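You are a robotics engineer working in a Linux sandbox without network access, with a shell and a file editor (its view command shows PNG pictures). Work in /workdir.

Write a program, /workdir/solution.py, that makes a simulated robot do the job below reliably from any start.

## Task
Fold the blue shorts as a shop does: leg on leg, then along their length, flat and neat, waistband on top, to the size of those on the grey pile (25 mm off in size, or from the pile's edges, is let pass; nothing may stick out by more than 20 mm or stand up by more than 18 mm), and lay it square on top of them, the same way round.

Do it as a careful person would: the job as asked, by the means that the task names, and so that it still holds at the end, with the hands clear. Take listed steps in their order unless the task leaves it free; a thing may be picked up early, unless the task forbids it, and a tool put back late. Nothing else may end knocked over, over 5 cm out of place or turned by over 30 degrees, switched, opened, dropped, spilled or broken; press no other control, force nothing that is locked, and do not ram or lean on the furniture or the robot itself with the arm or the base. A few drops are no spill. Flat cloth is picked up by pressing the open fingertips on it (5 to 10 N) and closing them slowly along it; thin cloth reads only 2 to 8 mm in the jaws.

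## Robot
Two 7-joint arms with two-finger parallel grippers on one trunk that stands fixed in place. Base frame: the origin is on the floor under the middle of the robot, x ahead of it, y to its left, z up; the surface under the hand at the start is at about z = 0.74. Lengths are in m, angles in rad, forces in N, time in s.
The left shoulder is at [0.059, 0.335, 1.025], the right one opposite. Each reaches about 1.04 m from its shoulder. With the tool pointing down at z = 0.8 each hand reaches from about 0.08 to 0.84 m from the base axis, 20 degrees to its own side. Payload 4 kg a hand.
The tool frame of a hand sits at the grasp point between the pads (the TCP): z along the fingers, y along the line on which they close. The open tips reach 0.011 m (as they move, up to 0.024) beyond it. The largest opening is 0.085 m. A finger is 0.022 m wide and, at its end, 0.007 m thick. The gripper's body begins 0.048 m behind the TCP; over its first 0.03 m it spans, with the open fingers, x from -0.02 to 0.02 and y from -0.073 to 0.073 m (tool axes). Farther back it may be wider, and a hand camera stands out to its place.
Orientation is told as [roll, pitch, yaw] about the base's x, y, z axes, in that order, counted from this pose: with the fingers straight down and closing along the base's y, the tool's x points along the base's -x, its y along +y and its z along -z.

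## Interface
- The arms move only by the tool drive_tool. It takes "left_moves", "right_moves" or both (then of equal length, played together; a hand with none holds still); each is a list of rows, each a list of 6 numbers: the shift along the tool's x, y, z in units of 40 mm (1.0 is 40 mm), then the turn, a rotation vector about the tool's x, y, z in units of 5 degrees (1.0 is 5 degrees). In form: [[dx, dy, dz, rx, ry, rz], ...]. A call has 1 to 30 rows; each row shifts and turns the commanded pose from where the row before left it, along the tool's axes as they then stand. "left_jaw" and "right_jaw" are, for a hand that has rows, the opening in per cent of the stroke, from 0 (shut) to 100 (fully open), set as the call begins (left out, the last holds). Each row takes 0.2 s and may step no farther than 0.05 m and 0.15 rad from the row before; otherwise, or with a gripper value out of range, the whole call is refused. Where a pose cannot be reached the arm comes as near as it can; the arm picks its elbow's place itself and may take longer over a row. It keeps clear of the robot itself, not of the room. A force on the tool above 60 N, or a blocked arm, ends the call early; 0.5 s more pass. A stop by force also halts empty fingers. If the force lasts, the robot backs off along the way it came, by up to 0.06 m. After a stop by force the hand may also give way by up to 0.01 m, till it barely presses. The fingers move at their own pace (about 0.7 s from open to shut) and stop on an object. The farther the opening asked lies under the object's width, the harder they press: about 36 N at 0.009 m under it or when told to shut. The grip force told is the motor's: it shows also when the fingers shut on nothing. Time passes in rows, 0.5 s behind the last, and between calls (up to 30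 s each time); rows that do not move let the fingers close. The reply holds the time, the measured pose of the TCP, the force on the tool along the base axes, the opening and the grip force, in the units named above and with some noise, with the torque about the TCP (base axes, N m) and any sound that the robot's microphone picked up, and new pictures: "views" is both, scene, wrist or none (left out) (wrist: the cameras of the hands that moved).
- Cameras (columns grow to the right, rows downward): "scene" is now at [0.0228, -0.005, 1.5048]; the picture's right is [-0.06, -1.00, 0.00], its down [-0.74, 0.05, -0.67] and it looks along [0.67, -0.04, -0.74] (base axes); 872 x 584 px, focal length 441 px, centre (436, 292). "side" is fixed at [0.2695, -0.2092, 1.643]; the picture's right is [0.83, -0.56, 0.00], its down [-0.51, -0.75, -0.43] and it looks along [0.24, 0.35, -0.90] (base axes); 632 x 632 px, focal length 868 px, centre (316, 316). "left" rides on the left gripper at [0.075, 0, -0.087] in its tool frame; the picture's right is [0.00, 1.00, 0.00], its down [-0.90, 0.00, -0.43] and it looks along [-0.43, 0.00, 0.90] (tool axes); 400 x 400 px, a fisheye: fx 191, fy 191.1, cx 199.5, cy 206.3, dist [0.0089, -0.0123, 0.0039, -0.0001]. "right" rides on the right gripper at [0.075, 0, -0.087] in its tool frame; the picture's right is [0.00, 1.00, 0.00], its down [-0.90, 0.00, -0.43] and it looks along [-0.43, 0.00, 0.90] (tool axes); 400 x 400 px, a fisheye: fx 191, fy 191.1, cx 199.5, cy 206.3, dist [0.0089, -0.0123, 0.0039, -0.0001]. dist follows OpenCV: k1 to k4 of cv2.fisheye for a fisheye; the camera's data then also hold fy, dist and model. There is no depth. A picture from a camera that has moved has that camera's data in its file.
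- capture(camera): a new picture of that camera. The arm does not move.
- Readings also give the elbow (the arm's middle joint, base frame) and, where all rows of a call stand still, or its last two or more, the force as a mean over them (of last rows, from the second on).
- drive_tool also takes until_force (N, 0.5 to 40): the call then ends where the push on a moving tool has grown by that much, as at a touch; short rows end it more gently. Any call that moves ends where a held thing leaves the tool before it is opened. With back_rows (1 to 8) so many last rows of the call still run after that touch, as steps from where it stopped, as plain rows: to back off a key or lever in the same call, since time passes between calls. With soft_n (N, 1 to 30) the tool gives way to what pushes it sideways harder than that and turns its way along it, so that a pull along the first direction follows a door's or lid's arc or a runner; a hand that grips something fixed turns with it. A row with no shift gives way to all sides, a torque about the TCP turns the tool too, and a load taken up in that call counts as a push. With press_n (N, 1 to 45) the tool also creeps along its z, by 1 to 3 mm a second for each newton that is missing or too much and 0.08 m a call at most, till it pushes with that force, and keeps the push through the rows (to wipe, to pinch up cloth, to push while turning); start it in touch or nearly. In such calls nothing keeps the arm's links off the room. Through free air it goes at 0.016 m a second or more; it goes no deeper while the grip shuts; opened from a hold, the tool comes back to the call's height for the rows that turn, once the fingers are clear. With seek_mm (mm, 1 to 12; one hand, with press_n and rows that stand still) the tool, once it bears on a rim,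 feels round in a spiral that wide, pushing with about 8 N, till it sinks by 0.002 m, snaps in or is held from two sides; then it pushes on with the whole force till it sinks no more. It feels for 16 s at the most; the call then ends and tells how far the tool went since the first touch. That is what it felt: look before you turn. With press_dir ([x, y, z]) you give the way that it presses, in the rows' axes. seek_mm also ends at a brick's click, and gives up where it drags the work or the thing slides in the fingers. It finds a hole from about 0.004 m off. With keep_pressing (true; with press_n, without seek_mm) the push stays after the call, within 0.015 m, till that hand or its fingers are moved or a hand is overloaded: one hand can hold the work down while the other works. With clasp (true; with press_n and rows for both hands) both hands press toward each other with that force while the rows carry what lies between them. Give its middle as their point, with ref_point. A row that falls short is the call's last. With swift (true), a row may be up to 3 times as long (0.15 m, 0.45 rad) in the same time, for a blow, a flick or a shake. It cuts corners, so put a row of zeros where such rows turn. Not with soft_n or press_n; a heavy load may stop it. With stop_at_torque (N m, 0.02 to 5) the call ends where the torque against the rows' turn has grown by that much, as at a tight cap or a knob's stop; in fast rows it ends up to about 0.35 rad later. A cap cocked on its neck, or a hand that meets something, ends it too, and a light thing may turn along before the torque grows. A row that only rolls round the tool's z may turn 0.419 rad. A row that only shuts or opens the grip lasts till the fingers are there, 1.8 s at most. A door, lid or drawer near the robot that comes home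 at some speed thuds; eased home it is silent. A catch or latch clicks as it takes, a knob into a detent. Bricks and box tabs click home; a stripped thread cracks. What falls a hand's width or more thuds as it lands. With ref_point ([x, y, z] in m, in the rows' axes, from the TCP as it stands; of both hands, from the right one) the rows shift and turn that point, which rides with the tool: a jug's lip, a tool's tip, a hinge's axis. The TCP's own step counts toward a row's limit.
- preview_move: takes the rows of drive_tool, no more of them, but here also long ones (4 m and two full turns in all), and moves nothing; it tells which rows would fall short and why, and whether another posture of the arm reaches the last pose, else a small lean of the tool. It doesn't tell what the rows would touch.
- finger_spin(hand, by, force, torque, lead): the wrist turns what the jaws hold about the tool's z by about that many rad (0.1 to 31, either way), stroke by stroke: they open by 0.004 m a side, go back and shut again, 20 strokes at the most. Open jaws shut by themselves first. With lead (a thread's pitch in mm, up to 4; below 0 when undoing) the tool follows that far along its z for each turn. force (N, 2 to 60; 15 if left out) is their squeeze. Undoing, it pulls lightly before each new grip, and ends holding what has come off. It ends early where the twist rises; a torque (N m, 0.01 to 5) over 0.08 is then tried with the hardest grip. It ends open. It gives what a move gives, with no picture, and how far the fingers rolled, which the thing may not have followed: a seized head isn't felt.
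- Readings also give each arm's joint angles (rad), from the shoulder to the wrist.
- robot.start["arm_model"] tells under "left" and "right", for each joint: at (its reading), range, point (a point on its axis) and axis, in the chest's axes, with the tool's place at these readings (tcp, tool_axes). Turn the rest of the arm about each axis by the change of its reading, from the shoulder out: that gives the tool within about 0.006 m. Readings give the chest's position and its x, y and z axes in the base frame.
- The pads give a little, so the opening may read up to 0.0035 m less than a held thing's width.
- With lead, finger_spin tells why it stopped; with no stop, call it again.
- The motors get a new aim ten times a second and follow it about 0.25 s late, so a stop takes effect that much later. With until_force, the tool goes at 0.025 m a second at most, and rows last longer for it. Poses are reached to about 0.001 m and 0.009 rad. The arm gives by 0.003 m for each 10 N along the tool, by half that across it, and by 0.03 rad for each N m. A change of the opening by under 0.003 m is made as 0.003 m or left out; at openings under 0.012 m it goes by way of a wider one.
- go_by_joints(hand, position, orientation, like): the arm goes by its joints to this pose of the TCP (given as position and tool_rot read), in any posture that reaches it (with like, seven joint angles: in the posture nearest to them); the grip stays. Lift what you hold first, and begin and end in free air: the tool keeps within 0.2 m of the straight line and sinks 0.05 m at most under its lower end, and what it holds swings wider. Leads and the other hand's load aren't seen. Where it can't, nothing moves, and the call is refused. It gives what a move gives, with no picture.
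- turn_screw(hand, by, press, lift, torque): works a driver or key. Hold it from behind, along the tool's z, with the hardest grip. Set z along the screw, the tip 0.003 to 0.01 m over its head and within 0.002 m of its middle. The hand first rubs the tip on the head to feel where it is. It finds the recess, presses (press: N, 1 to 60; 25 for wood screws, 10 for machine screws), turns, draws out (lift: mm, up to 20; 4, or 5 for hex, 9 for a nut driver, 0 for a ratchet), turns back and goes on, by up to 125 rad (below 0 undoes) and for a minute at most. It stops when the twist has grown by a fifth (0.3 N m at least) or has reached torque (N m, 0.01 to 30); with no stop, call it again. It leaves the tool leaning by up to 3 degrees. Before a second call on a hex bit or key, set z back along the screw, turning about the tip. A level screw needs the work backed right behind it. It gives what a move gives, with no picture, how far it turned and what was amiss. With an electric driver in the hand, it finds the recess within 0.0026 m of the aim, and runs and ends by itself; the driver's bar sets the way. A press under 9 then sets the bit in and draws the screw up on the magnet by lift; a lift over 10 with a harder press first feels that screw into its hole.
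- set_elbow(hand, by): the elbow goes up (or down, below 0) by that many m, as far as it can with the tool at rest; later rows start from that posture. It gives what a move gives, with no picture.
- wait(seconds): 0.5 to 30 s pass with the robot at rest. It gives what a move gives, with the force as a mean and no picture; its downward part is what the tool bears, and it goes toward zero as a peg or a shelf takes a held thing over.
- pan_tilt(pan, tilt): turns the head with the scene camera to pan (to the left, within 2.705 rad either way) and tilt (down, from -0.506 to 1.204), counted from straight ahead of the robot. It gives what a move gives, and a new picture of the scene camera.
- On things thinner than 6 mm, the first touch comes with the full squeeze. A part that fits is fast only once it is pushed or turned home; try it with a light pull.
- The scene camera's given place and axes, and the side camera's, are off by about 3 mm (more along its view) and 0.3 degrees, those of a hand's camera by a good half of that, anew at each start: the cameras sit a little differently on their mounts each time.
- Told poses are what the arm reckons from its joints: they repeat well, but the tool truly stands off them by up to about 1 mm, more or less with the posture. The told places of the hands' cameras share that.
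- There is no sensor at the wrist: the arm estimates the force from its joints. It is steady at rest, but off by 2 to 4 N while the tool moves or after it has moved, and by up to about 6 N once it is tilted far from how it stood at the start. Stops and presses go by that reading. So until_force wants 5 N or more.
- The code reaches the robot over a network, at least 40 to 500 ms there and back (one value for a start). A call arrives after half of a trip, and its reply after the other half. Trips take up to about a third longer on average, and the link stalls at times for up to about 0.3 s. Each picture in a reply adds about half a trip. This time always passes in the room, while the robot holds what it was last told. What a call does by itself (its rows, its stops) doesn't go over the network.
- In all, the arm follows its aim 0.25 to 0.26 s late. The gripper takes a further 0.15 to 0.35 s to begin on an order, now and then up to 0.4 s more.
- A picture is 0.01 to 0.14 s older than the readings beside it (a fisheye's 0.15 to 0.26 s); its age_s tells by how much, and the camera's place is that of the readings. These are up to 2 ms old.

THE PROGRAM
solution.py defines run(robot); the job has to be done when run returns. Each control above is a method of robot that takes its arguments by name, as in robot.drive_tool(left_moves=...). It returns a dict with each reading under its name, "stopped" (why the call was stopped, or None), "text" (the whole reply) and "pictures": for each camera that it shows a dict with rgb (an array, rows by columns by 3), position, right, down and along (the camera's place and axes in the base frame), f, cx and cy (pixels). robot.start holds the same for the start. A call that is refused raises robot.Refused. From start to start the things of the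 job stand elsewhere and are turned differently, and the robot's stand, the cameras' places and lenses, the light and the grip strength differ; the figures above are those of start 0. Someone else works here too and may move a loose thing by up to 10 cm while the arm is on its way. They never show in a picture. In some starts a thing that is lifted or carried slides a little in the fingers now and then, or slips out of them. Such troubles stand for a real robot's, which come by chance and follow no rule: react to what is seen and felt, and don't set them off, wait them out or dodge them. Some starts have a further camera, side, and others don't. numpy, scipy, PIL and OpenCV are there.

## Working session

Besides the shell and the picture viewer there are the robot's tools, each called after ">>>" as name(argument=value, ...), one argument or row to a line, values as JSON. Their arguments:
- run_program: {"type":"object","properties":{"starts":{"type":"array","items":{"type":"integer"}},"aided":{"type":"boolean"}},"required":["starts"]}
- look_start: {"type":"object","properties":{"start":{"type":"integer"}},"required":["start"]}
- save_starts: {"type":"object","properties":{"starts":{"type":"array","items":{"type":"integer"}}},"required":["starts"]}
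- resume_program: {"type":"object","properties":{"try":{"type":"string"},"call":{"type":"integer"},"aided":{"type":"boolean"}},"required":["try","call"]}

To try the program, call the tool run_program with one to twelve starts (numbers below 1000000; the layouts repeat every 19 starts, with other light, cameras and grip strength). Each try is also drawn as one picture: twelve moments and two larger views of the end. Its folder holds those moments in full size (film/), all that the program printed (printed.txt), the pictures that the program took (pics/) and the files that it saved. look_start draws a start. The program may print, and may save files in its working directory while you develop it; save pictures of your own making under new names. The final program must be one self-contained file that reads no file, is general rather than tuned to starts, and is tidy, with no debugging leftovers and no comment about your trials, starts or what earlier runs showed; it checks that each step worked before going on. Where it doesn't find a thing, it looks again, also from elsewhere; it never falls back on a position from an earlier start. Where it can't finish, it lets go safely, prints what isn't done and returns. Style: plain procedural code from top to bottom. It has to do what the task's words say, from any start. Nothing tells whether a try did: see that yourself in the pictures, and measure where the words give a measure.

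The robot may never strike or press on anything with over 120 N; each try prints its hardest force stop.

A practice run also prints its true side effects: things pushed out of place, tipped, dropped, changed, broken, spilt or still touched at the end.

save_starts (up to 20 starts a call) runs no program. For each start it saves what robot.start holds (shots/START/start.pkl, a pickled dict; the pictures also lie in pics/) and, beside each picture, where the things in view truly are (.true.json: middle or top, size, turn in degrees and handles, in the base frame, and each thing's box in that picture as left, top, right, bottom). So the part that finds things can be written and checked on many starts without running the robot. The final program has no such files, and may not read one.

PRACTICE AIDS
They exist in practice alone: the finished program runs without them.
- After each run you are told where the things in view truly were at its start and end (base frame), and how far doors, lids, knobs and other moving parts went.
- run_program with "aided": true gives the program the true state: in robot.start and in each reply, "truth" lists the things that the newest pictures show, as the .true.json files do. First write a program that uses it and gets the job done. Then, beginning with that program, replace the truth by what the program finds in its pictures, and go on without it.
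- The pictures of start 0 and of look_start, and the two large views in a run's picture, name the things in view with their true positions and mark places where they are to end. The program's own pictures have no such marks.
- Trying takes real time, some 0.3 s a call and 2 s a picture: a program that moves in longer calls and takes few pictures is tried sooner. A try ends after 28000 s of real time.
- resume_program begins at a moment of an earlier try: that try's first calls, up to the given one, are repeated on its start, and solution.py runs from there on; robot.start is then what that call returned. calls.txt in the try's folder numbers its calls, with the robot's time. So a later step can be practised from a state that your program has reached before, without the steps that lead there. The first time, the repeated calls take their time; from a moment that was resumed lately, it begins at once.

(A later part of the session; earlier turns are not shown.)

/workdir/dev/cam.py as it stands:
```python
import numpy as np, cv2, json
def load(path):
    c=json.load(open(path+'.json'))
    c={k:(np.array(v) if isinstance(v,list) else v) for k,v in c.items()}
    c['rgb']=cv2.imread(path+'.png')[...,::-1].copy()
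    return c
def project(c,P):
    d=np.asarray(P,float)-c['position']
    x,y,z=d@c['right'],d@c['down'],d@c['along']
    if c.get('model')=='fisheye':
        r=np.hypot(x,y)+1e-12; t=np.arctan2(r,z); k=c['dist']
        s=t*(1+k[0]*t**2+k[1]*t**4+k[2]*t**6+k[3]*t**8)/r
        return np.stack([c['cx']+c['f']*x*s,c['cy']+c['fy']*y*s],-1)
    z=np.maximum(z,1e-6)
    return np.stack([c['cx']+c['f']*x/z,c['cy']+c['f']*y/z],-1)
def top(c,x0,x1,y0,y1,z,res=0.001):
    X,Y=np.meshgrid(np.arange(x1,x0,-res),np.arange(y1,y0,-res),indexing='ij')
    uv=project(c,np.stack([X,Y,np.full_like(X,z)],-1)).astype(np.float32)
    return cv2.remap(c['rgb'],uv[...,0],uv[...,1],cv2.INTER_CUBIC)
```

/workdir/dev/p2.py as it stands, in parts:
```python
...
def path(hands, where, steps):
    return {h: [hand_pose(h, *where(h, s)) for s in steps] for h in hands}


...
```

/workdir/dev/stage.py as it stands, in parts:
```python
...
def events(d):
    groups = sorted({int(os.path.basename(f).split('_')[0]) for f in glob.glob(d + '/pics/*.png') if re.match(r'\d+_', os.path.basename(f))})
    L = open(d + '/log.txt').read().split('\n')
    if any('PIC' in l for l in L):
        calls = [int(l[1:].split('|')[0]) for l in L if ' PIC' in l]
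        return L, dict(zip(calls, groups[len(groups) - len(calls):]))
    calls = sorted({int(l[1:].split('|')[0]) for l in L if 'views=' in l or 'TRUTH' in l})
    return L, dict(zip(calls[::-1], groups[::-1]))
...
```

```bash
cd /workdir; for s in 0 4 7 8 18 6 16 11 3 10 9 13; do echo "== $s"; grep -h "SETUP" runs/013_start$s/log.txt | cut -c22-130; grep -h "STATE\|LOST\|NO P\|END\|GOAL\| ! \|FLAT\|HALF\|FOLDED\|tip" runs/013_start$s/log.txt | cut -c1-170; done
```

```text
== 0
{'square': True, 'w': 0.035, 'force': 7, 'inset': 0.03, 'roll': 0, 'drag': 'pinch', 'smooth': 'pat'} {'turn':
[6| 19.5|  24] STATE False 0.046 [0.637, -0.051, -0.75] 0.396
[13| 35.9| 165] tip [0.5, 0.197] 0.286
[23| 56.3| 366] tip [0.416, -0.041] 0.527
[35| 83.8| 607] STATE True 0.115 [0.651, 0.13, 0.031] 0.522
[47|110.8| 807] STATE True 0.167 [0.782, 0.115, 0.059] 0.996
[55|130.5| 982] FLAT [0.779, 0.098, 0.103] 0.554 0.178 [0.01, 0.117, 0.006, 0.001]
[58|140.6|1065] FLAT [0.779, 0.097, 0.088] 0.567 0.179 [0.007, 0.111, 0.007, 0.001]
[58|140.6|1065] LOST the shorts do not lie flat
[62|146.9|1092] STATE False 0.181 [0.782, 0.075, -0.008] 0.607
[69|169.4|1264] tip [0.425, -0.035] 0.52
[79|191.1|1432] tip [0.445, -0.061] 0.544
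[91|213.4|1624] STATE True 0.157 [0.732, 0.008, -0.25] 0.996
[98|230.9|1746] FLAT [0.778, 0.101, -0.079] 0.855 0.216 [0.005, 0.011, 0.001, 0.008]
[111|270.4|1940] HALF [0.732, 0.03, -0.241] 0.687 0.101 [-0.438, -0.287] [0.061, -0.002]
[115|281.2|2000] GOAL [0.498, -0.463, -0.133] 0 0.07
[124|306.7|2171] FOLDED [0.017, 0.036] -0.161 0.611 0.071 [-0.142, -0.11] [0.182, 0.19]
[137|328.5|2253] FOLDED [0.015, 0.037] -0.165 0.609 0.071 [-0.142, -0.108] [0.18, 0.192]
== 4
{'square': True, 'w': 0.05, 'force': 7, 'inset': 0.03, 'roll': 0.8, 'drag': 'pinch', 'smooth': 'pat'} {'turn'
[6| 19.8|  24] STATE False 0.045 [0.646, 0.013, -0.095] 0.32
[13| 42.1| 227] tip [0.455, 0.103] 0.33
[23| 64.3| 430] tip [0.471, -0.141] 0.573
[35| 90.9| 630] STATE True 0.135 [0.685, -0.03, -0.195] 0.471
[47|121.9| 857] STATE True 0.163 [0.744, 0.043, 0.024] 0.999
[55|142.2|1041] FLAT [0.784, 0.098, 0.058] 0.521 0.192 [0.008, 0.044, 0.011, 0.005]
[58|152.4|1122] FLAT [0.783, 0.101, 0.077] 0.53 0.186 [0.007, 0.06, 0.009, 0.003]
[58|152.4|1122] LOST the shorts do not lie flat
[62|159.1|1149] STATE False 0.19 [0.685, 0.131, 0.098] 0.635
[69|182.5|1314] tip [0.443, -0.161] 0.595
[81|205.8|1478] STATE True 0.124 [0.783, -0.109, 0.36] 0.441
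[91|229.6|1666] END Done()
== 7
{'square': False, 'w': 0.035, 'force': 10, 'inset': 0.03, 'roll': 0.8, 'drag': 'pinch', 'smooth': 'pat'} {'tu
[6| 20.2|  26] STATE False 0.048 [0.659, -0.058, -0.639] 0.4
[13| 42.9| 240] tip [0.481, 0.101] 0.343
[23| 65.2| 448] tip [0.557, -0.147] 0.596
[28| 79.3| 557] LOST stopped in row 8 (right hand): the held thing left the tool; the commanded pose is now the measured one
[34| 90.8| 625] STATE False 0.08 [0.746, 0.075, -0.103] 0.462
[41|110.2| 771] tip [0.615, -0.077] 0.538
[51|133.4| 985] tip [0.525, -0.116] 0.562
[64|162.2|1152] STATE True 0.174 [0.773, 0.047, 0.009] 0.999
[71|179.9|1301] FLAT [0.818, 0.103, -0.013] 0.7 0.218 [0.013, 0.015, 0.004, 0.001]
[75|188.2|1366] LOST out of reach
[80|199.4|1398] STATE False 0.221 [0.813, 0.096, -0.031] 0.988
[88|220.6|1571] FLAT [0.808, 0.08, -0.069] 0.652 0.214 [0.048, 0.007, 0.004, 0.009]
[92|232.4|1686] FLAT [0.802, 0.068, -0.108] 0.622 0.22 [0.029, 0.001, 0.005, 0.013]
[96|243.3|1765] LOST out of reach
[98|247.8|1781] END Done()
== 8
{'square': True, 'w': 0.05, 'force': 10, 'inset': 0.03, 'roll': 0, 'drag': 'pinch', 'smooth': 'skim'} {'turn'
[6| 21.7|  25] STATE False 0.047 [0.653, 0.291, 0.203] 0.322
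[13| 39.6| 184] tip [0.437, 0.239] 0.306
[23| 67.0| 389] tip [0.575, -0.076] 0.619
[36| 98.8| 579] STATE True 0.171 [0.774, 0.149, 0.035] 0.945
[43|122.5| 772] FLAT [0.782, 0.119, 0.144] 0.738 0.201 [0.005, 0.032, 0.015, 0.028]
[47|136.2| 912] FLAT [0.782, 0.12, 0.155] 0.694 0.201 [0.003, 0.04, 0.014, 0.028]
[60|177.0|1146] HALF [0.793, 0.065, -0.037] 0.649 0.104 [-0.481, -0.296] [0.006, 0.004]
[64|189.2|1249] GOAL [0.571, -0.406, -0.184] 0 0.07
[72|214.6|1428] FOLDED [0.019, 0.005] -0.247 0.643 0.094 [-0.136, -0.143] [0.188, 0.258]
[81|235.6|1523] FOLDED [0.007, 0.002] -0.256 0.54 0.097 [-0.15, -0.155] [0.179, 0.256]
== 18
{'square': True, 'w': 0.035, 'force': 7, 'inset': 0.04, 'roll': 0, 'drag': 'pinch', 'smooth': 'skim'} {'turn'
[6| 20.5|  25] STATE False 0.051 [0.715, -0.08, -0.506] 0.391
[13| 42.2| 219] tip [0.564, 0.101] 0.373
[23| 67.9| 447] tip [0.524, -0.11] 0.585
[35| 97.5| 638] STATE True 0.136 [0.694, -0.061, -0.32] 0.493
[47|125.0| 827] STATE True 0.091 [0.729, 0.009, -0.129] 0.516
[59|150.7|1039] STATE True 0.123 [0.641, -0.09, -0.442] 0.63
[72|181.9|1245] STATE True 0.082 [0.62, 0.048, 0.173] 0.516
[79|200.7|1379] tip [0.556, -0.027] 0.501
[89|222.3|1569] tip [0.525, -0.067] 0.541
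[99|244.5|1732] END Done()
== 6
{'square': False, 'w': 0.05, 'force': 7, 'inset': 0.04, 'roll': 0.8, 'drag': 'pinch', 'smooth': 'skim'} {'tur
[6| 19.9|  26] STATE False 0.048 [0.574, -0.296, 0.093] 0.337
[13| 41.1| 212] tip [0.518, 0.127] 0.295
[23| 61.8| 435] tip [0.435, 0.043] 0.379
[33| 84.3| 615] tip [0.518, -0.137] 0.558
[45|110.9| 827] STATE True 0.133 [0.681, -0.09, -0.26] 0.509
[57|138.3|1066] STATE True 0.169 [0.771, 0.015, 0.004] 0.99
[64|154.6|1183] FLAT [0.807, 0.024, -0.08] 0.698 0.221 [0.012, 0.006, 0.001, 0.009]
[76|190.3|1459] HALF [0.821, 0.031, -0.044] 0.757 0.1 [-0.458, -0.304] [0.028, 0.004]
[80|202.5|1558] GOAL [0.513, -0.534, 0.325] 0 0.07
[82|208.9|1637] LOST stopped in row 13 (left hand): the held thing left the tool; the commanded pose is now the measured one
[86|220.2|1735] END Done()
== 16
{'square': True, 'w': 0.035, 'force': 10, 'inset': 0.04, 'roll': 0.8, 'drag': 'pinch', 'smooth': 'pat'} {'tur
[6| 20.5|  25] STATE False 0.051 [0.734, -0.296, -0.248] 0.341
[13| 37.1| 174] tip [0.522, 0.047] 0.363
[23| 60.2| 380] tip [0.492, -0.161] 0.57
[35| 85.2| 576] STATE True 0.16 [0.765, 0.086, 0.107] 0.801
[43|103.8| 718] FLAT [0.819, 0.112, 0.141] 0.412 0.187 [0.014, 0.117, 0.006, 0.003]
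[46|113.6| 800] FLAT [0.815, 0.094, 0.092] 0.4 0.187 [0.025, 0.119, 0.001, 0.008]
[46|113.6| 800] LOST the shorts do not lie flat
[50|120.8| 838] STATE False 0.189 [0.8, 0.131, 0.22] 0.699
[57|137.4| 974] tip [0.491, -0.143] 0.552
[62|149.9|1065] LOST stopped in row 5 (right hand): the held thing left the tool; the commanded pose is now the measured one
[68|162.2|1116] STATE False 0.079 [0.664, 0.093, -0.155] 0.555
[75|183.6|1298] tip [0.359, -0.049] 0.479
[85|207.5|1488] tip [0.466, -0.149] 0.559
[95|227.8|1740] END Done()
== 11
{'square': True, 'w': 0.05, 'force': 10, 'inset': 0.04, 'roll': 0, 'drag': 'press', 'smooth': 'pat'} {'turn':
[6| 18.7|  24] STATE False 0.048 [0.716, -0.169, -0.619] 0.39
[13| 35.5| 169] tip [0.536, 0.057] 0.343
[23| 60.0| 396] tip [0.637, -0.173] 0.578
[35| 85.1| 583] STATE True 0.161 [0.818, 0.054, 0.133] 0.955
[36| 88.0| 587] LOST the shorts have been moved
[40| 93.0| 594] STATE False 0.161 [0.818, 0.054, 0.131] 0.954
[41| 95.9| 598] LOST the shorts have been moved
[45|100.5| 605] STATE False 0.161 [0.818, 0.054, 0.134] 0.956
[46|103.4| 609] LOST the shorts have been moved
[50|109.1| 617] STATE False 0.161 [0.818, 0.053, 0.131] 0.956
[51|112.6| 622] LOST the shorts have been moved
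[55|117.7| 630] STATE False 0.161 [0.817, 0.054, 0.135] 0.954
[56|121.2| 635] LOST the shorts have been moved
[60|125.6| 642] STATE False 0.161 [0.817, 0.055, 0.137] 0.952
[61|128.5| 646] LOST the shorts have been moved
[65|132.9| 653] STATE False 0.161 [0.817, 0.054, 0.133] 0.956
[66|135.8| 658] LOST the shorts have been moved
[70|140.2| 665] STATE False 0.161 [0.818, 0.054, 0.133] 0.955
[71|143.7| 669] LOST the shorts have been moved
== 3
{'square': False, 'w': 0.035, 'force': 7, 'inset': 0.03, 'roll': 0, 'drag': 'pinch', 'smooth': 'pat'} {'turn'
[6| 21.5|  24] STATE False 0.051 [0.685, -0.229, -0.676] 0.386
[13| 41.1| 209] tip [0.512, 0.105] 0.296
[23| 66.7| 468] tip [0.491, 0.077] 0.323
[33| 88.7| 642] tip [0.519, -0.169] 0.57
[45|119.0| 895] STATE True 0.17 [0.763, -0.04, 0.116] 0.997
[52|140.2|1054] FLAT [0.791, 0.004, -0.086] 0.759 0.223 [0.016, 0.001, 0.001, 0.004]
[65|177.7|1310] HALF [0.807, -0.033, -0.156] 0.831 0.099 [-0.454, -0.307] [0.023, 0.0]
[69|190.2|1396] GOAL [0.618, -0.431, -0.262] 0.32 0.035
[77|213.6|1575] FOLDED [-0.058, 0.338] 0.011 0.574 0.075 [-0.201, 0.179] [0.106, 0.545]
[81|221.0|1592] LOST the fingers shut on nothing
[83|224.1|1601] END Done()
== 10
{'square': True, 'w': 0.05, 'force': 7, 'inset': 0.03, 'roll': 0.8, 'drag': 'press', 'smooth': 'skim'} {'turn
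[6| 20.7|  25] STATE False 0.052 [0.842, -0.23, -0.719] 0.392
[13| 42.2| 213] tip [0.695, 0.064] 0.333
[23| 61.8| 404] tip [0.639, -0.065] 0.46
[33| 81.6| 559] tip [0.668, -0.188] 0.583
[45|103.7| 736] STATE True 0.11 [0.719, -0.158, -0.61] 0.763
[54|126.6| 944]      ! right hand out of reach, approached as far as the arm can: row 1 (row 1: the arm can't take that pose from this posture; short by 0.0 m and 0.052 r
[57|129.8| 960] STATE True 0.136 [0.87, -0.102, -0.467] 0.584
[58|132.9| 965] LOST the shorts have been moved
[62|138.5| 973] STATE False 0.136 [0.87, -0.102, -0.467] 0.583
[69|154.8|1077] tip [0.698, -0.086] 0.482
[79|178.2|1265] tip [0.698, -0.114] 0.51
[91|200.1|1423] STATE True 0.144 [0.89, 0.169, -0.513] 0.462
[92|203.2|1428] LOST the shorts have been moved
[96|209.6|1438] STATE False 0.144 [0.889, 0.169, -0.518] 0.463
[103|231.3|1586] tip [0.68, -0.2] 0.595
[113|254.4|1741] END Done()
== 9
{'square': True, 'w': 0.035, 'force': 10, 'inset': 0.03, 'roll': 0.8, 'drag': 'pinch', 'smooth': 'skim'} {'tu
[6| 21.9|  25] STATE False 0.048 [0.733, 0.186, 0.566] 0.318
[13| 38.6| 184] tip [0.45, 0.472] 0.29
[23| 61.1| 402] tip [0.373, 0.355] 0.421
[33| 81.8| 582] tip [0.434, 0.156] 0.605
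[46|113.6| 772] STATE True 0.183 [0.814, 0.35, -0.021] 0.997
[54|139.6| 999] FLAT [0.759, 0.256, -0.238] 0.375 0.161 [0.213, 0.009, 0.001, 0.013]
[54|139.6| 999] LOST the shorts do not lie flat
[59|153.2|1037] STATE False 0.166 [0.782, 0.316, -0.014] 0.58
[66|171.4|1144] tip [0.445, 0.18] 0.58
[78|197.2|1328] STATE True 0.167 [0.751, 0.309, -0.17] 0.998
[82|207.9|1369] NO POSE left [0.232, 0.358, 1.21] -0.082
[82|207.9|1369] LOST out of reach
[86|216.5|1411] STATE False 0.166 [0.754, 0.312, -0.157] 0.991
[87|220.9|1416] LOST the shorts have been moved
[89|223.5|1419] END Done()
== 13
{'square': False, 'w': 0.05, 'force': 10, 'inset': 0.03, 'roll': 0, 'drag': 'pinch', 'smooth': 'skim'} {'turn
[6| 20.4|  25] STATE False 0.048 [0.732, 0.435, 0.076] 0.325
[13| 38.1| 176] tip [0.491, 0.507] 0.331
[23| 64.8| 423] tip [0.565, 0.225] 0.616
[36| 98.7| 634] STATE True 0.176 [0.783, 0.48, 0.071] 0.722
[37|103.7| 641] LOST the shorts have been moved
[41|111.1| 652] STATE False 0.176 [0.783, 0.48, 0.072] 0.721
[48|127.8| 779] tip [0.493, 0.293] 0.545
[58|148.2| 949] tip [0.581, 0.209] 0.634
[70|179.7|1144] STATE True 0.17 [0.8, 0.443, -0.009] 0.98
[74|192.8|1217] NO POSE left [0.235, 0.363, 1.21] -0.793
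[74|192.8|1217] LOST out of reach
[79|203.9|1263] STATE False 0.166 [0.807, 0.455, 0.045] 0.984
[80|207.9|1270] LOST the shorts have been moved
[84|214.9|1281] STATE False 0.166 [0.807, 0.455, 0.045] 0.985
[85|219.0|1287] LOST the shorts have been moved
[87|221.4|1290] END Done()
```

```bash
cd /workdir && HALF=0.4 PX=380 COLS=5 python3 dev/stage.py 013 'FLAT' scene 0 && OUT=dev/v2.png HALF=0.3 PX=440 COLS=4 Z=0.78 python3 dev/stage.py 013 'FOLDED' right 0 0,8,3
```

```text
(no output)
```

View /workdir/dev/v.png

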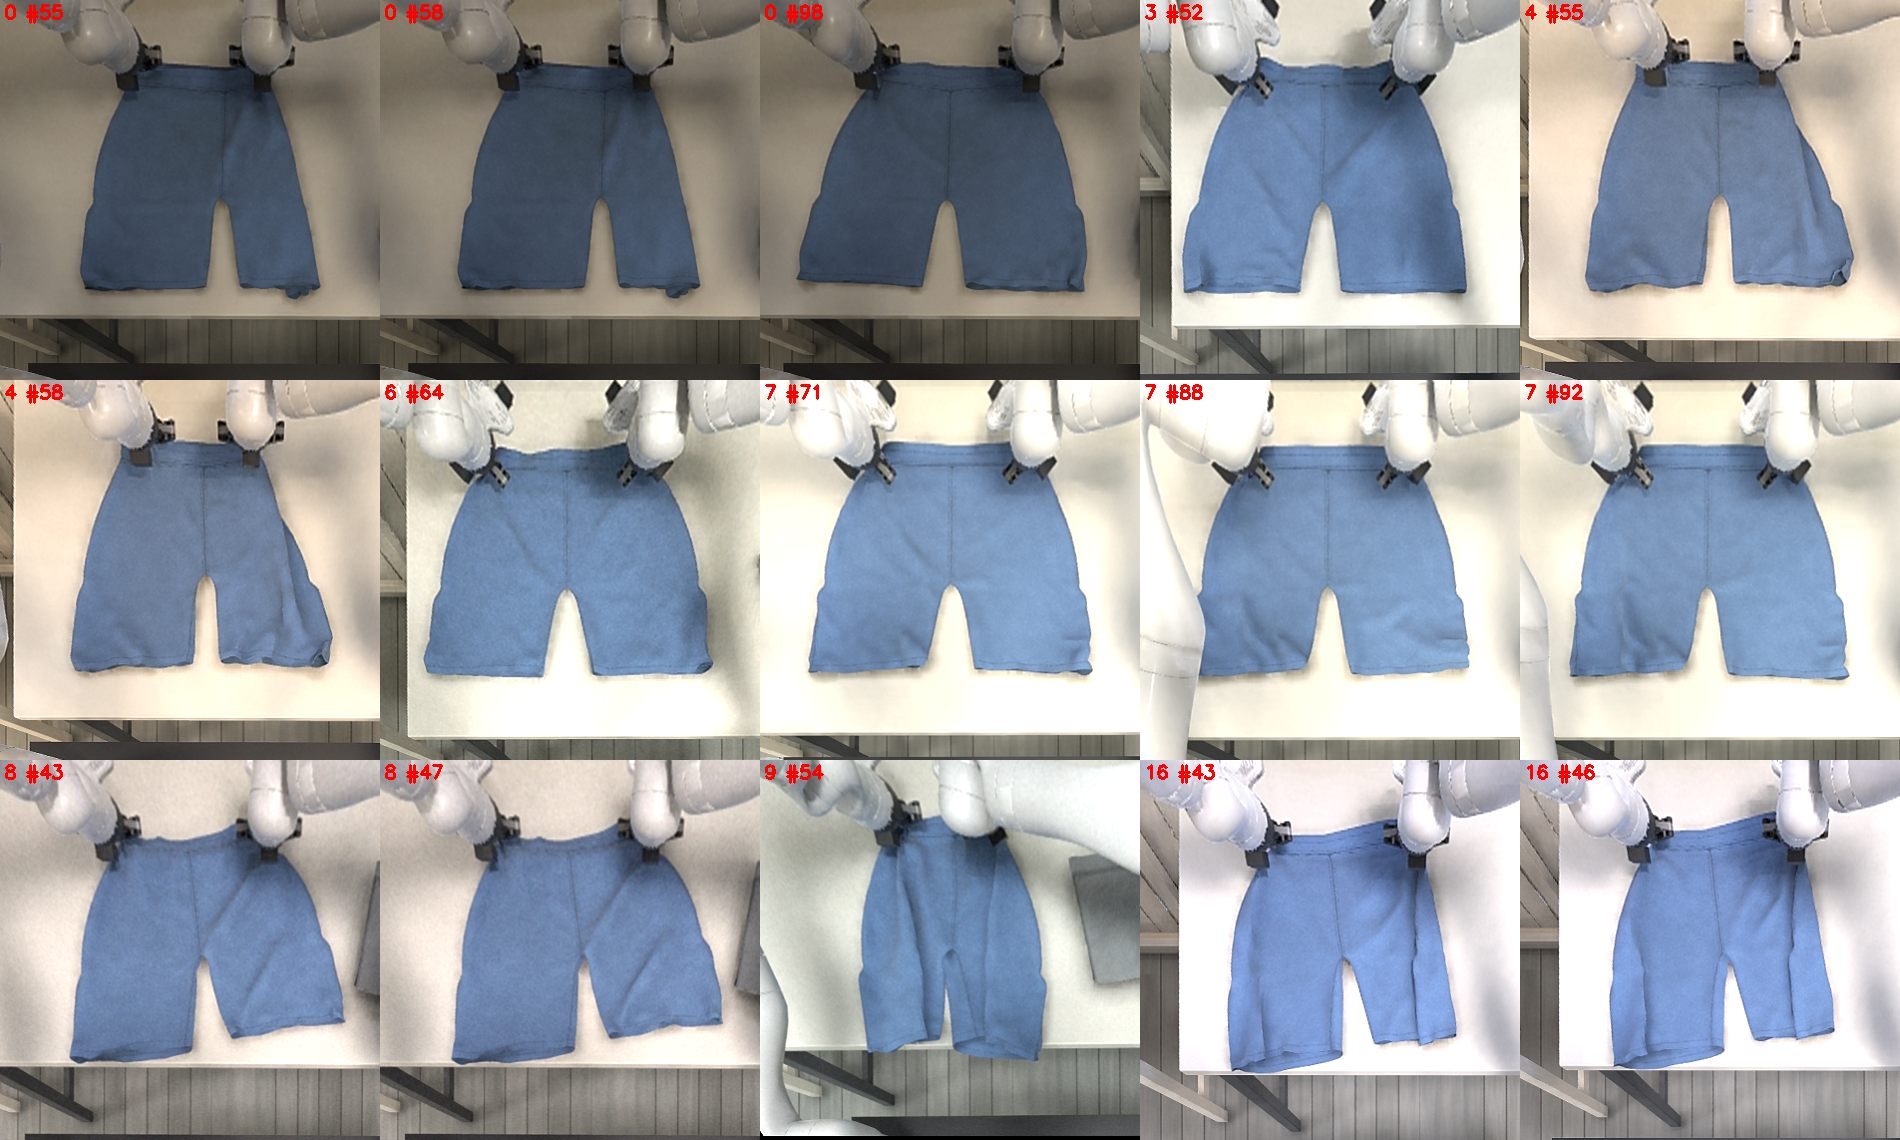

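View /workdir/dev/v2.png

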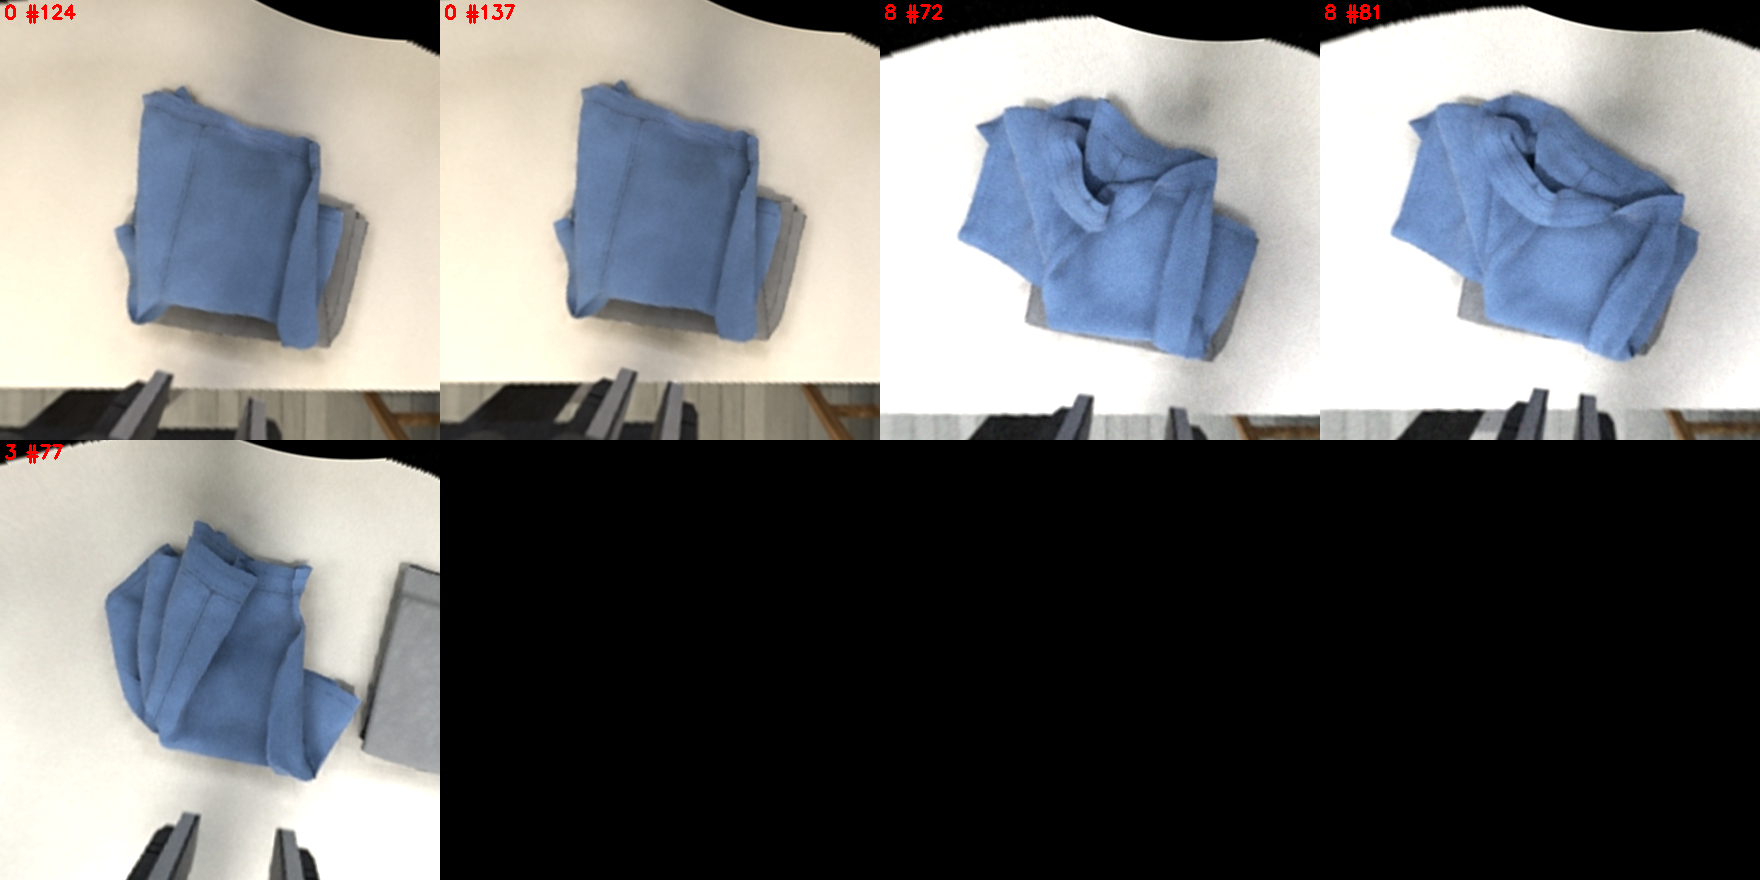

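```bash
cd /workdir && OUT=dev/v2.png HALF=0.3 PX=440 COLS=4 python3 dev/stage.py 013 'HALF' left 0 && python3 - <<'EOF'
import sys; sys.path.insert(0,'dev')
from stage import *
rows=[]
for s in (0,8,6,3):
    d='runs/013_start%d'%s; L,ev=events(d)
    n=[int(l[1:].split('|')[0]) for l in L if 'GOAL' in l][0]
    for l in L:
        if l and n-4<=int(l[1:].split('|')[0])<=n+4 and 'PIC' not in l: print(s, l[:330])
    ims=[]
    for k,cam in ((n+1,'scene'),(n+1,'left'),(n+1,'right'),(n+2,'scene')):
        f='%s/pics/%03d_%s.png'%(d,ev.get(k,0),cam)
        im=cv2.imread(f)
        if im is None: im=np.zeros((400,400,3),np.uint8)
        if cam=='scene' and im.shape[0]>400: im=im[60:500,200:760] if k==n+1 else im[60:500,312:872]
        ims.append(cv2.resize(im,(int(400*im.shape[1]/im.shape[0]) if cam!='scene' else 510,400)))
    rows.append(np.hstack(ims))
cv2.imwrite('dev/v.png',np.vstack(rows))
EOF
```

```text
0 [111|270.4|1939]    TRUTH 0.785 0.45 [[0.276, -0.063, 0.764], [0.293, -0.156, 0.745], [0.767, -0.094, 0.745], [0.658, -0.093, 0.756]] [0.738, -0.042, 0.759] [[0.314, 0.086, 0.754], [0.239, -0.115, 0.743], [0.764, -0.096, 0.755], [0.771, 0.014, 0.756]]
0 [111|270.4|1939]   drive 7 views=wrist swift=True  ('l', [0.501, 0.051, 1.074, 0.0, 0.0, -0.571], [0.3, 0.4, -0.5], 0.04, [0.1, -1.1, -0.4]) ('r', [0.432, -0.434, 1.074, 0.0, 0.0, -0.259], [0.4, -1.3, 0.1], 0.04, [-1.1, -1.7, -0.8])
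0 [111|270.4|1940] pile [0.498, -0.463, -0.133] 0.257 [0.49, -0.463, -0.122]
0 [111|270.4|1940] HALF [0.732, 0.03, -0.241] 0.687 0.101 [-0.438, -0.287] [0.061, -0.002]
0 [112|273.1|1943]    TRUTH 0.785 0.45 [[0.276, -0.063, 0.764], [0.293, -0.156, 0.745], [0.767, -0.094, 0.745], [0.658, -0.093, 0.756]] [0.738, -0.042, 0.759] [[0.314, 0.086, 0.754], [0.239, -0.115, 0.743], [0.764, -0.096, 0.755], [0.771, 0.014, 0.756]]
0 [112|273.1|1943]   drive 7 views=wrist left_ja=41 right_j=41 swift=True  ('l', [0.454, 0.061, 0.858, -0.048, -0.194, -1.812], [-0.5, 0.4, -1.0], 0.0349, [-0.2, -1.3, 0.5]) ('r', [0.402, -0.141, 0.857, -0.026, 0.117, -1.349], [1.4, -0.5, 0.2], 0.0351, [0.2, -0.3, -1.8])
0 [113|274.5|1947]   drive 3   ('l', [0.454, 0.061, 0.773, -0.048, -0.194, -1.812], [-0.2, 0.3, 0.3], 0.0349, [-0.2, -1.2, 0.4]) ('r', [0.402, -0.141, 0.772, -0.026, 0.117, -1.349], [-0.8, -1.9, 1.2], 0.0351, [0.2, -0.2, -1.9])
0 [114|275.6|1954]   drive 2 press_n=7  ('l', [0.454, 0.061, 0.767, -0.043, -0.187, -1.811], [-1.7, 1.0, 1.5], 0.0351, [-0.2, -1.2, 0.4]) ('r', [0.403, -0.141, 0.77, -0.027, 0.114, -1.352], [-0.2, -0.9, 3.0], 0.0351, [0.2, -0.2, -1.9])
0 [115|281.2|2000]   drive 1 press_n=7 left_ja=0 right_j=0  ('l', [0.454, 0.059, 0.768, -0.041, -0.195, -1.813], [-1.8, 0.2, 7.8], 0.0076, [-0.2, -1.2, 0.4]) ('r', [0.403, -0.141, 0.77, -0.026, 0.117, -1.353], [1.5, -1.7, 6.7], 0.0032, [0.2, -0.2, -1.9])
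0 [115|281.2|2000] GOAL [0.498, -0.463, -0.133] 0 0.07
0 [116|285.7|2046]    TRUTH 1.078 0.12 [[0.339, -0.054, 0.904], [0.431, 0.077, 0.798], [0.475, -0.006, 0.742], [0.486, -0.083, 0.812]] [0.494, 0.021, 0.755] [[0.378, 0.122, 0.956], [0.333, -0.115, 0.891], [0.478, -0.105, 0.803], [0.509, 0.089, 0.744]]
0 [116|285.7|2046]   drive 19 views=both  ('l', [0.454, 0.059, 1.085, -0.048, -0.194, -1.812], [1.0, 0.5, -3.1], 0.0036, [-0.2, -1.6, 0.6]) ('r', [0.404, -0.141, 1.085, -0.073, 0.121, -1.817], [1.6, -1.1, -1.8], 0.0032, [0.2, -0.2, -2.2])
0 [117|290.4|2089]    TRUTH 1.065 0.12 [[0.631, -0.524, 0.878], [0.676, -0.349, 0.786], [0.722, -0.326, 0.741], [0.76, -0.524, 0.797]] [0.749, -0.407, 0.744] [[0.655, -0.295, 0.92], [0.637, -0.569, 0.898], [0.7, -0.586, 1.037], [0.757, -0.339, 0.842]]
0 [117|290.4|2089]   drive 18 views=both  ('l', [0.708, -0.349, 1.063, 0.622, -0.877, -2.052], [-1.2, -2.2, -2.5], 0.0032, [0.5, -1.2, 0.9]) ('r', [0.685, -0.582, 1.075, 0.248, -0.033, -1.703], [0.7, -0.1, -1.6], 0.0028, [-0.4, -0.1, -1.3])
0 [118|294.6|2125]    TRUTH 0.81 0.32 [[0.528, -0.51, 0.773], [0.646, -0.351, 0.76], [0.716, -0.347, 0.744], [0.631, -0.528, 0.788]] [0.683, -0.393, 0.762] [[0.398, -0.288, 0.782], [0.369, -0.549, 0.787], [0.631, -0.546, 0.77], [0.697, -0.294, 0.765]]
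0 [118|294.6|2125]   drive 16 views=both  ('l', [0.397, -0.318, 0.816, -0.026, -0.198, -1.703], [1.3, -0.5, 1.3], 0.0032, [0.8, -1.2, 0.3]) ('r', [0.368, -0.54, 0.816, 0.0, -0.0, -1.703], [2.8, -1.2, 1.8], 0.0032, [-0.7, -0.1, -1.2])
0 [119|296.1|2137]   drive 1 left_ja=35 right_j=35  ('l', [0.397, -0.318, 0.816, -0.026, -0.198, -1.703], [-3.2, 0.5, 0.0], 0.03, [0.8, -1.2, 0.3]) ('r', [0.368, -0.54, 0.816, 0.0, -0.0, -1.703], [1.2, -1.1, 0.6], 0.03, [-0.7, -0.1, -1.2])
8 [60|177.0|1145]    TRUTH 0.788 0.44 [[0.346, -0.127, 0.768], [0.395, -0.212, 0.755], [0.762, -0.026, 0.742], [0.739, -0.07, 0.777]] [0.654, 0.063, 0.756] [[0.762, 0.069, 0.751], [0.321, 0.0, 0.742], [0.325, -0.179, 0.749], [0.79, -0.064, 0.743]]
8 [60|177.0|1145]   drive 8 views=wrist swift=True  ('l', [0.53, 0.02, 1.074, 0.0, 0.0, -0.589], [-0.8, 2.8, -0.6], 0.0405, [0.2, -1.1, -0.4]) ('r', [0.494, -0.393, 1.074, 0.0, 0.0, -0.133], [-1.0, -0.6, -0.8], 0.0405, [-0.9, -1.5, -0.6])
8 [60|177.0|1146] pile [0.571, -0.406, -0.184] 0.284 [0.564, -0.405, -0.175]
8 [60|177.0|1146] HALF [0.793, 0.065, -0.037] 0.649 0.104 [-0.481, -0.296] [0.006, 0.004]
8 [61|180.2|1151]    TRUTH 0.788 0.44 [[0.346, -0.127, 0.768], [0.395, -0.212, 0.755], [0.762, -0.026, 0.742], [0.739, -0.07, 0.777]] [0.654, 0.063, 0.756] [[0.762, 0.069, 0.751], [0.321, 0.0, 0.742], [0.325, -0.179, 0.749], [0.79, -0.064, 0.743]]
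8 [61|180.2|1151]   drive 7 views=wrist left_ja=59 right_j=59 swift=True  ('l', [0.514, 0.039, 0.856, -0.007, -0.2, -1.608], [-3.2, 3.0, -1.8], 0.0505, [-0.1, -1.3, 0.4]) ('r', [0.507, -0.17, 0.854, -0.0, -0.0, -1.608], [0.0, -0.2, 0.7], 0.0505, [0.4, 0.0, -2.0])
8 [62|182.1|1160]   drive 3   ('l', [0.514, 0.039, 0.771, -0.007, -0.2, -1.608], [-1.1, 0.1, -1.0], 0.0505, [-0.1, -1.2, 0.3]) ('r', [0.507, -0.17, 0.769, -0.0, -0.0, -1.608], [0.9, 0.6, 1.1], 0.0505, [0.4, 0.0, -2.0])
8 [63|183.3|1175]   drive 2 press_n=10  ('l', [0.517, 0.037, 0.766, -0.006, -0.202, -1.603], [-3.0, 0.8, 1.4], 0.0508, [-0.1, -1.2, 0.3]) ('r', [0.505, -0.173, 0.766, -0.016, -0.019, -1.603], [0.0, -0.7, 7.1], 0.0508, [0.4, 0.0, -2.0])
8 [64|189.2|1249]   drive 1 press_n=10 left_ja=0 right_j=0  ('l', [0.518, 0.035, 0.768, -0.002, -0.208, -1.603], [-1.6, 2.7, 9.8], 0.0047, [-0.1, -1.2, 0.3]) ('r', [0.507, -0.172, 0.77, -0.007, -0.012, -1.61], [2.3, 0.2, 11.0], 0.0032, [0.4, 0.0, -2.0])
8 [64|189.2|1249] GOAL [0.571, -0.406, -0.184] 0 0.07
8 [65|192.1|1282]    TRUTH 1.07 0.15 [[0.438, -0.176, 0.863], [0.408, -0.042, 0.756], [0.518, 0.056, 0.759], [0.569, -0.11, 0.827]] [0.558, 0.048, 0.915] [[0.486, 0.116, 0.875], [0.428, -0.18, 0.869], [0.576, -0.143, 0.817], [0.581, 0.07, 0.871]]
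8 [65|192.1|1282]   drive 9 views=both  ('l', [0.518, 0.035, 1.078, -0.007, -0.2, -1.608], [-0.8, 1.5, -3.5], 0.002, [-0.1, -1.4, 0.6]) ('r', [0.507, -0.172, 1.078, 0.0, -0.0, -1.608], [-0.8, 0.1, -0.7], 0.0027, [0.4, 0.0, -1.9])
8 [66|197.4|1320]    TRUTH 1.059 0.16 [[0.686, -0.525, 0.855], [0.78, -0.174, 0.754], [0.789, -0.27, 0.756], [0.812, -0.484, 0.816]] [0.848, -0.349, 0.906] [[0.7, -0.219, 0.749], [0.676, -0.528, 0.862], [0.82, -0.516, 0.809], [0.78, -0.174, 0.754]]
8 [66|197.4|1320]   drive 18 views=both  ('l', [0.781, -0.306, 1.054, 0.863, -0.777, -2.065], [-0.4, 2.9, -2.5], 0.002, [0.5, -1.0, 0.7]) ('r', [0.75, -0.532, 1.067, 0.344, -0.064, -1.754], [1.6, 2.2, -1.8], 0.0027, [-0.3, 0.1, -1.4])
8 [67|202.4|1367]    TRUTH 0.843 0.41 [[0.598, -0.518, 0.783], [0.752, -0.153, 0.749], [0.773, -0.294, 0.781], [0.682, -0.453, 0.805]] [0.604, -0.308, 0.81] [[0.58, -0.121, 0.748], [0.44, -0.49, 0.789], [0.591, -0.554, 0.775], [0.78, -0.2, 0.747]]
8 [67|202.4|1367]   drive 16 views=both  ('l', [0.485, -0.258, 0.816, -0.036, -0.197, -1.754], [-0.9, 1.6, -0.4], 0.002, [0.6, -1.2, 0.5]) ('r', [0.445, -0.475, 0.816, 0.0, -0.0, -1.754], [1.8, 0.6, 2.1], 0.0032, [-0.3, 0.1, -1.3])
8 [68|205.4|1397]   drive 1 left_ja=35 right_j=35  ('l', [0.485, -0.258, 0.816, -0.036, -0.197, -1.754], [-0.5, 3.0, -2.2], 0.03, [0.6, -1.2, 0.5]) ('r', [0.445, -0.475, 0.816, 0.0, -0.0, -1.754], [1.0, 0.4, -0.1], 0.03, [-0.3, 0.1, -1.3])
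6 [76|190.3|1459]    TRUTH 0.801 0.44 [[0.381, -0.253, 0.763], [0.421, -0.143, 0.761], [0.786, -0.109, 0.78], [0.823, -0.109, 0.746]] [0.825, -0.006, 0.752] [[0.823, 0.03, 0.753], [0.356, -0.013, 0.746], [0.374, -0.249, 0.752], [0.83, -0.115, 0.773]]
6 [76|190.3|1459]   drive 8 views=wrist swift=True  ('l', [0.532, -0.022, 1.074, 0.0, 0.0, -0.647], [-0.5, -0.5, -0.3], 0.0405, [0.4, -1.0, -0.3]) ('r', [0.457, -0.512, 1.074, 0.0, 0.0, -0.419], [0.0, -0.2, 0.8], 0.0216, [-1.2, -1.5, -0.7])
6 [76|190.3|1459] pile [0.513, -0.534, 0.325] 0.321 [0.504, -0.535, 0.349]
6 [76|190.3|1459] HALF [0.821, 0.031, -0.044] 0.757 0.1 [-0.458, -0.304] [0.028, 0.004]
6 [77|194.1|1465]    TRUTH 0.801 0.44 [[0.381, -0.253, 0.763], [0.421, -0.143, 0.761], [0.786, -0.109, 0.78], [0.823, -0.109, 0.746]] [0.825, -0.006, 0.752] [[0.823, 0.03, 0.753], [0.356, -0.013, 0.746], [0.374, -0.249, 0.752], [0.83, -0.115, 0.773]]
6 [77|194.1|1465]   drive 6 views=wrist left_ja=59 right_j=59 swift=True  ('l', [0.543, 0.006, 0.856, -0.009, -0.2, -1.615], [0.8, 0.0, -1.2], 0.0503, [-0.0, -1.3, 0.4]) ('r', [0.534, -0.194, 0.854, -0.0, -0.0, -1.615], [0.9, -0.6, 0.7], 0.0496, [0.3, 0.1, -1.8])
6 [78|195.7|1472]   drive 3   ('l', [0.543, 0.006, 0.771, -0.009, -0.2, -1.615], [-1.0, 0.8, 1.5], 0.0503, [-0.0, -1.2, 0.4]) ('r', [0.534, -0.194, 0.769, -0.0, -0.0, -1.615], [1.0, 0.0, 0.9], 0.0496, [0.3, 0.1, -1.8])
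6 [79|196.8|1483]   drive 2 press_n=7  ('l', [0.541, 0.006, 0.767, -0.015, -0.199, -1.62], [-0.9, 0.4, 1.8], 0.0503, [-0.0, -1.2, 0.4]) ('r', [0.533, -0.194, 0.766, -0.003, 0.004, -1.617], [0.0, -0.4, 5.0], 0.05, [0.3, 0.1, -1.8])
6 [80|202.5|1558]   drive 1 press_n=7 left_ja=0 right_j=0  ('l', [0.543, 0.004, 0.769, -0.012, -0.202, -1.618], [-0.5, -1.0, 7.5], 0.0077, [-0.0, -1.2, 0.4]) ('r', [0.534, -0.194, 0.768, 0.0, 0.007, -1.615], [0.4, -0.2, 7.1], 0.0048, [0.3, 0.1, -1.8])
6 [80|202.5|1558] GOAL [0.513, -0.534, 0.325] 0 0.07
6 [81|205.1|1599]    TRUTH 1.068 0.13 [[0.488, -0.059, 0.761], [0.477, -0.216, 0.902], [0.608, -0.112, 0.804], [0.521, 0.007, 0.751]] [0.56, 0.003, 0.777] [[0.581, 0.072, 0.815], [0.467, 0.027, 0.883], [0.475, -0.228, 0.899], [0.54, -0.249, 0.906]]
6 [81|205.1|1599]   drive 9 views=both  ('l', [0.543, 0.004, 1.078, -0.009, -0.2, -1.615], [1.0, -0.2, -4.6], 0.0071, [0.1, -1.4, 0.6]) ('r', [0.534, -0.194, 1.078, 0.0, -0.0, -1.615], [-0.4, -1.0, -0.3], 0.0044, [0.3, 0.1, -1.9])
6 [82|208.9|1637]    TRUTH 1.061 0.18 [[0.628, -0.369, 0.741], [0.684, -0.581, 0.896], [0.785, -0.54, 0.776], [0.711, -0.34, 0.749]] [0.717, -0.457, 0.742] [[0.759, -0.309, 0.749], [0.576, -0.358, 0.779], [0.7, -0.598, 0.894], [0.785, -0.55, 0.774]]
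6 [82|208.9|1637]   drive 15 views=both stopped in row 13 (left hand): the held thing left the tool; the commanded pose is now the measured one ('l', [0.655, -0.323, 1.054, 0.423, -0.765, -1.367], [-2.2, 0.4, -0.4], 0.0, [0.5, -1.2, 0.3]) ('r', [0.722, -0.534, 1.066, 0.281, -0.015, -1.272], [-1.0, -1.0, -0.9], 0.0044, [-0.3, 0.1, 
6 [82|208.9|1637] LOST stopped in row 13 (left hand): the held thing left the tool; the commanded pose is now the measured one
6 [83|213.1|1677]   drive 11 swift=True  ('l', [0.38, 0.57, 1.08, 0.0, 0.0, 0.0], [0.0, 0.3, -1.4], 0.0, [-1.5, -1.6, -0.0])
6 [84|216.8|1714]   drive 15   ('r', [0.48, 0.025, 0.834, 0.0, 0.0, -1.272], [-0.1, 0.0, 1.7], 0.0044, [0.7, 0.0, -1.9])
3 [65|177.7|1310]    TRUTH 0.789 0.44 [[0.33, -0.278, 0.746], [0.32, -0.238, 0.761], [0.773, -0.159, 0.768], [0.772, -0.199, 0.748]] [0.798, -0.11, 0.748] [[0.777, -0.026, 0.764], [0.342, -0.009, 0.755], [0.325, -0.273, 0.757], [0.788, -0.197, 0.778]]
3 [65|177.7|1310]   drive 8 views=wrist swift=True  ('l', [0.517, -0.039, 1.074, 0.0, 0.0, -0.685], [1.3, -0.9, -0.2], 0.04, [0.4, -1.4, -0.4]) ('r', [0.538, -0.699, 1.074, 0.024, -0.018, -0.649], [0.0, 2.1, 0.2], 0.04, [-1.0, -1.3, -0.4])
3 [65|177.7|1310] pile [0.598, -0.751, -0.262] 0.256 [0.586, -0.747, -0.262]
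3 [65|177.7|1310] HALF [0.807, -0.033, -0.156] 0.831 0.099 [-0.454, -0.307] [0.023, 0.0]
3 [66|181.4|1315]    TRUTH 0.789 0.44 [[0.33, -0.278, 0.746], [0.32, -0.238, 0.761], [0.773, -0.159, 0.768], [0.772, -0.199, 0.748]] [0.798, -0.11, 0.748] [[0.777, -0.026, 0.764], [0.342, -0.009, 0.755], [0.325, -0.273, 0.757], [0.788, -0.197, 0.778]]
3 [66|181.4|1315]   drive 7 views=wrist left_ja=41 right_j=41 swift=True  ('l', [0.527, -0.025, 0.858, -0.031, -0.198, -1.727], [1.2, -1.5, 0.6], 0.0348, [-0.0, -1.5, 0.4]) ('r', [0.495, -0.229, 0.857, 0.012, 0.079, -1.727], [-0.4, 0.7, -1.4], 0.0348, [0.1, -0.1, -1.9])
3 [67|183.2|1321]   drive 3   ('l', [0.527, -0.025, 0.773, -0.031, -0.198, -1.727], [1.6, -1.5, 4.5], 0.0351, [-0.0, -1.4, 0.4]) ('r', [0.495, -0.229, 0.772, 0.012, 0.079, -1.727], [0.1, -0.5, 6.7], 0.0351, [0.1, -0.1, -1.9])
3 [68|184.4|1332]   drive 2 press_n=7  ('l', [0.528, -0.023, 0.769, -0.03, -0.194, -1.723], [0.7, -0.4, 6.7], 0.0351, [-0.0, -1.4, 0.4]) ('r', [0.493, -0.23, 0.77, 0.012, 0.074, -1.727], [0.0, -0.1, 7.2], 0.0351, [0.1, -0.1, -1.9])
3 [69|190.2|1396]   drive 1 press_n=7 left_ja=0 right_j=0  ('l', [0.528, -0.023, 0.77, -0.028, -0.197, -1.722], [0.7, -2.0, 7.6], 0.0061, [-0.0, -1.4, 0.4]) ('r', [0.494, -0.23, 0.771, 0.008, 0.077, -1.726], [-0.8, -0.4, 6.5], 0.0032, [0.1, -0.1, -1.9])
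3 [69|190.2|1396] GOAL [0.618, -0.431, -0.262] 0.32 0.035
3 [70|193.1|1430]    TRUTH 1.076 0.14 [[0.468, 0.067, 0.741], [0.436, -0.27, 0.911], [0.527, -0.135, 0.784], [0.52, -0.054, 0.745]] [0.544, -0.072, 0.778] [[0.461, 0.068, 0.752], [0.424, -0.263, 0.912], [0.478, -0.283, 0.918], [0.569, 0.073, 0.891]]
3 [70|193.1|1430]   drive 9 views=both  ('l', [0.528, -0.023, 1.085, -0.031, -0.198, -1.727], [1.1, -2.5, -0.9], 0.0023, [0.1, -1.6, 0.6]) ('r', [0.494, -0.228, 1.086, 0.0, -0.0, -1.727], [0.4, 1.4, -1.3], 0.002, [0.2, 0.0, -2.0])
3 [71|198.6|1482]    TRUTH 1.056 0.15 [[0.77, -0.271, 0.742], [0.704, -0.6, 0.898], [0.825, -0.481, 0.777], [0.79, -0.368, 0.751]] [0.851, -0.408, 0.766] [[0.77, -0.271, 0.742], [0.694, -0.591, 0.899], [0.741, -0.623, 0.909], [0.875, -0.277, 0.871]]
3 [71|198.6|1482]   drive 20 views=both  ('l', [0.798, -0.339, 1.055, 1.067, -0.932, -2.214], [1.4, -3.5, -0.7], 0.0023, [0.5, -1.2, 0.2]) ('r', [0.751, -0.56, 1.074, 0.386, -0.104, -1.833], [1.4, 1.9, -2.3], 0.002, [-0.3, 0.1, -1.5])
3 [72|203.8|1534]    TRUTH 0.807 0.34 [[0.761, -0.273, 0.741], [0.565, -0.553, 0.748], [0.75, -0.473, 0.778], [0.757, -0.352, 0.751]] [0.789, -0.383, 0.765] [[0.572, -0.234, 0.753], [0.467, -0.503, 0.778], [0.754, -0.496, 0.767], [0.797, -0.289, 0.747]]
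3 [72|203.8|1534]   drive 18 views=both  ('l', [0.534, -0.272, 0.815, 0.016, -0.315, -1.848], [2.5, -0.9, -0.3], 0.0023, [0.6, -1.4, 0.7]) ('r', [0.479, -0.487, 0.816, 0.0, -0.0, -1.833], [1.9, 0.9, 0.4], 0.002, [-0.3, 0.1, -1.4])
3 [73|206.0|1554]   drive 1 left_ja=35 right_j=35  ('l', [0.534, -0.272, 0.815, 0.016, -0.315, -1.848], [1.4, -0.4, -0.5], 0.0304, [0.6, -1.4, 0.7]) ('r', [0.479, -0.487, 0.816, 0.0, -0.0, -1.833], [1.6, 0.6, 0.6], 0.0299, [-0.3, 0.1, -1.4])
```

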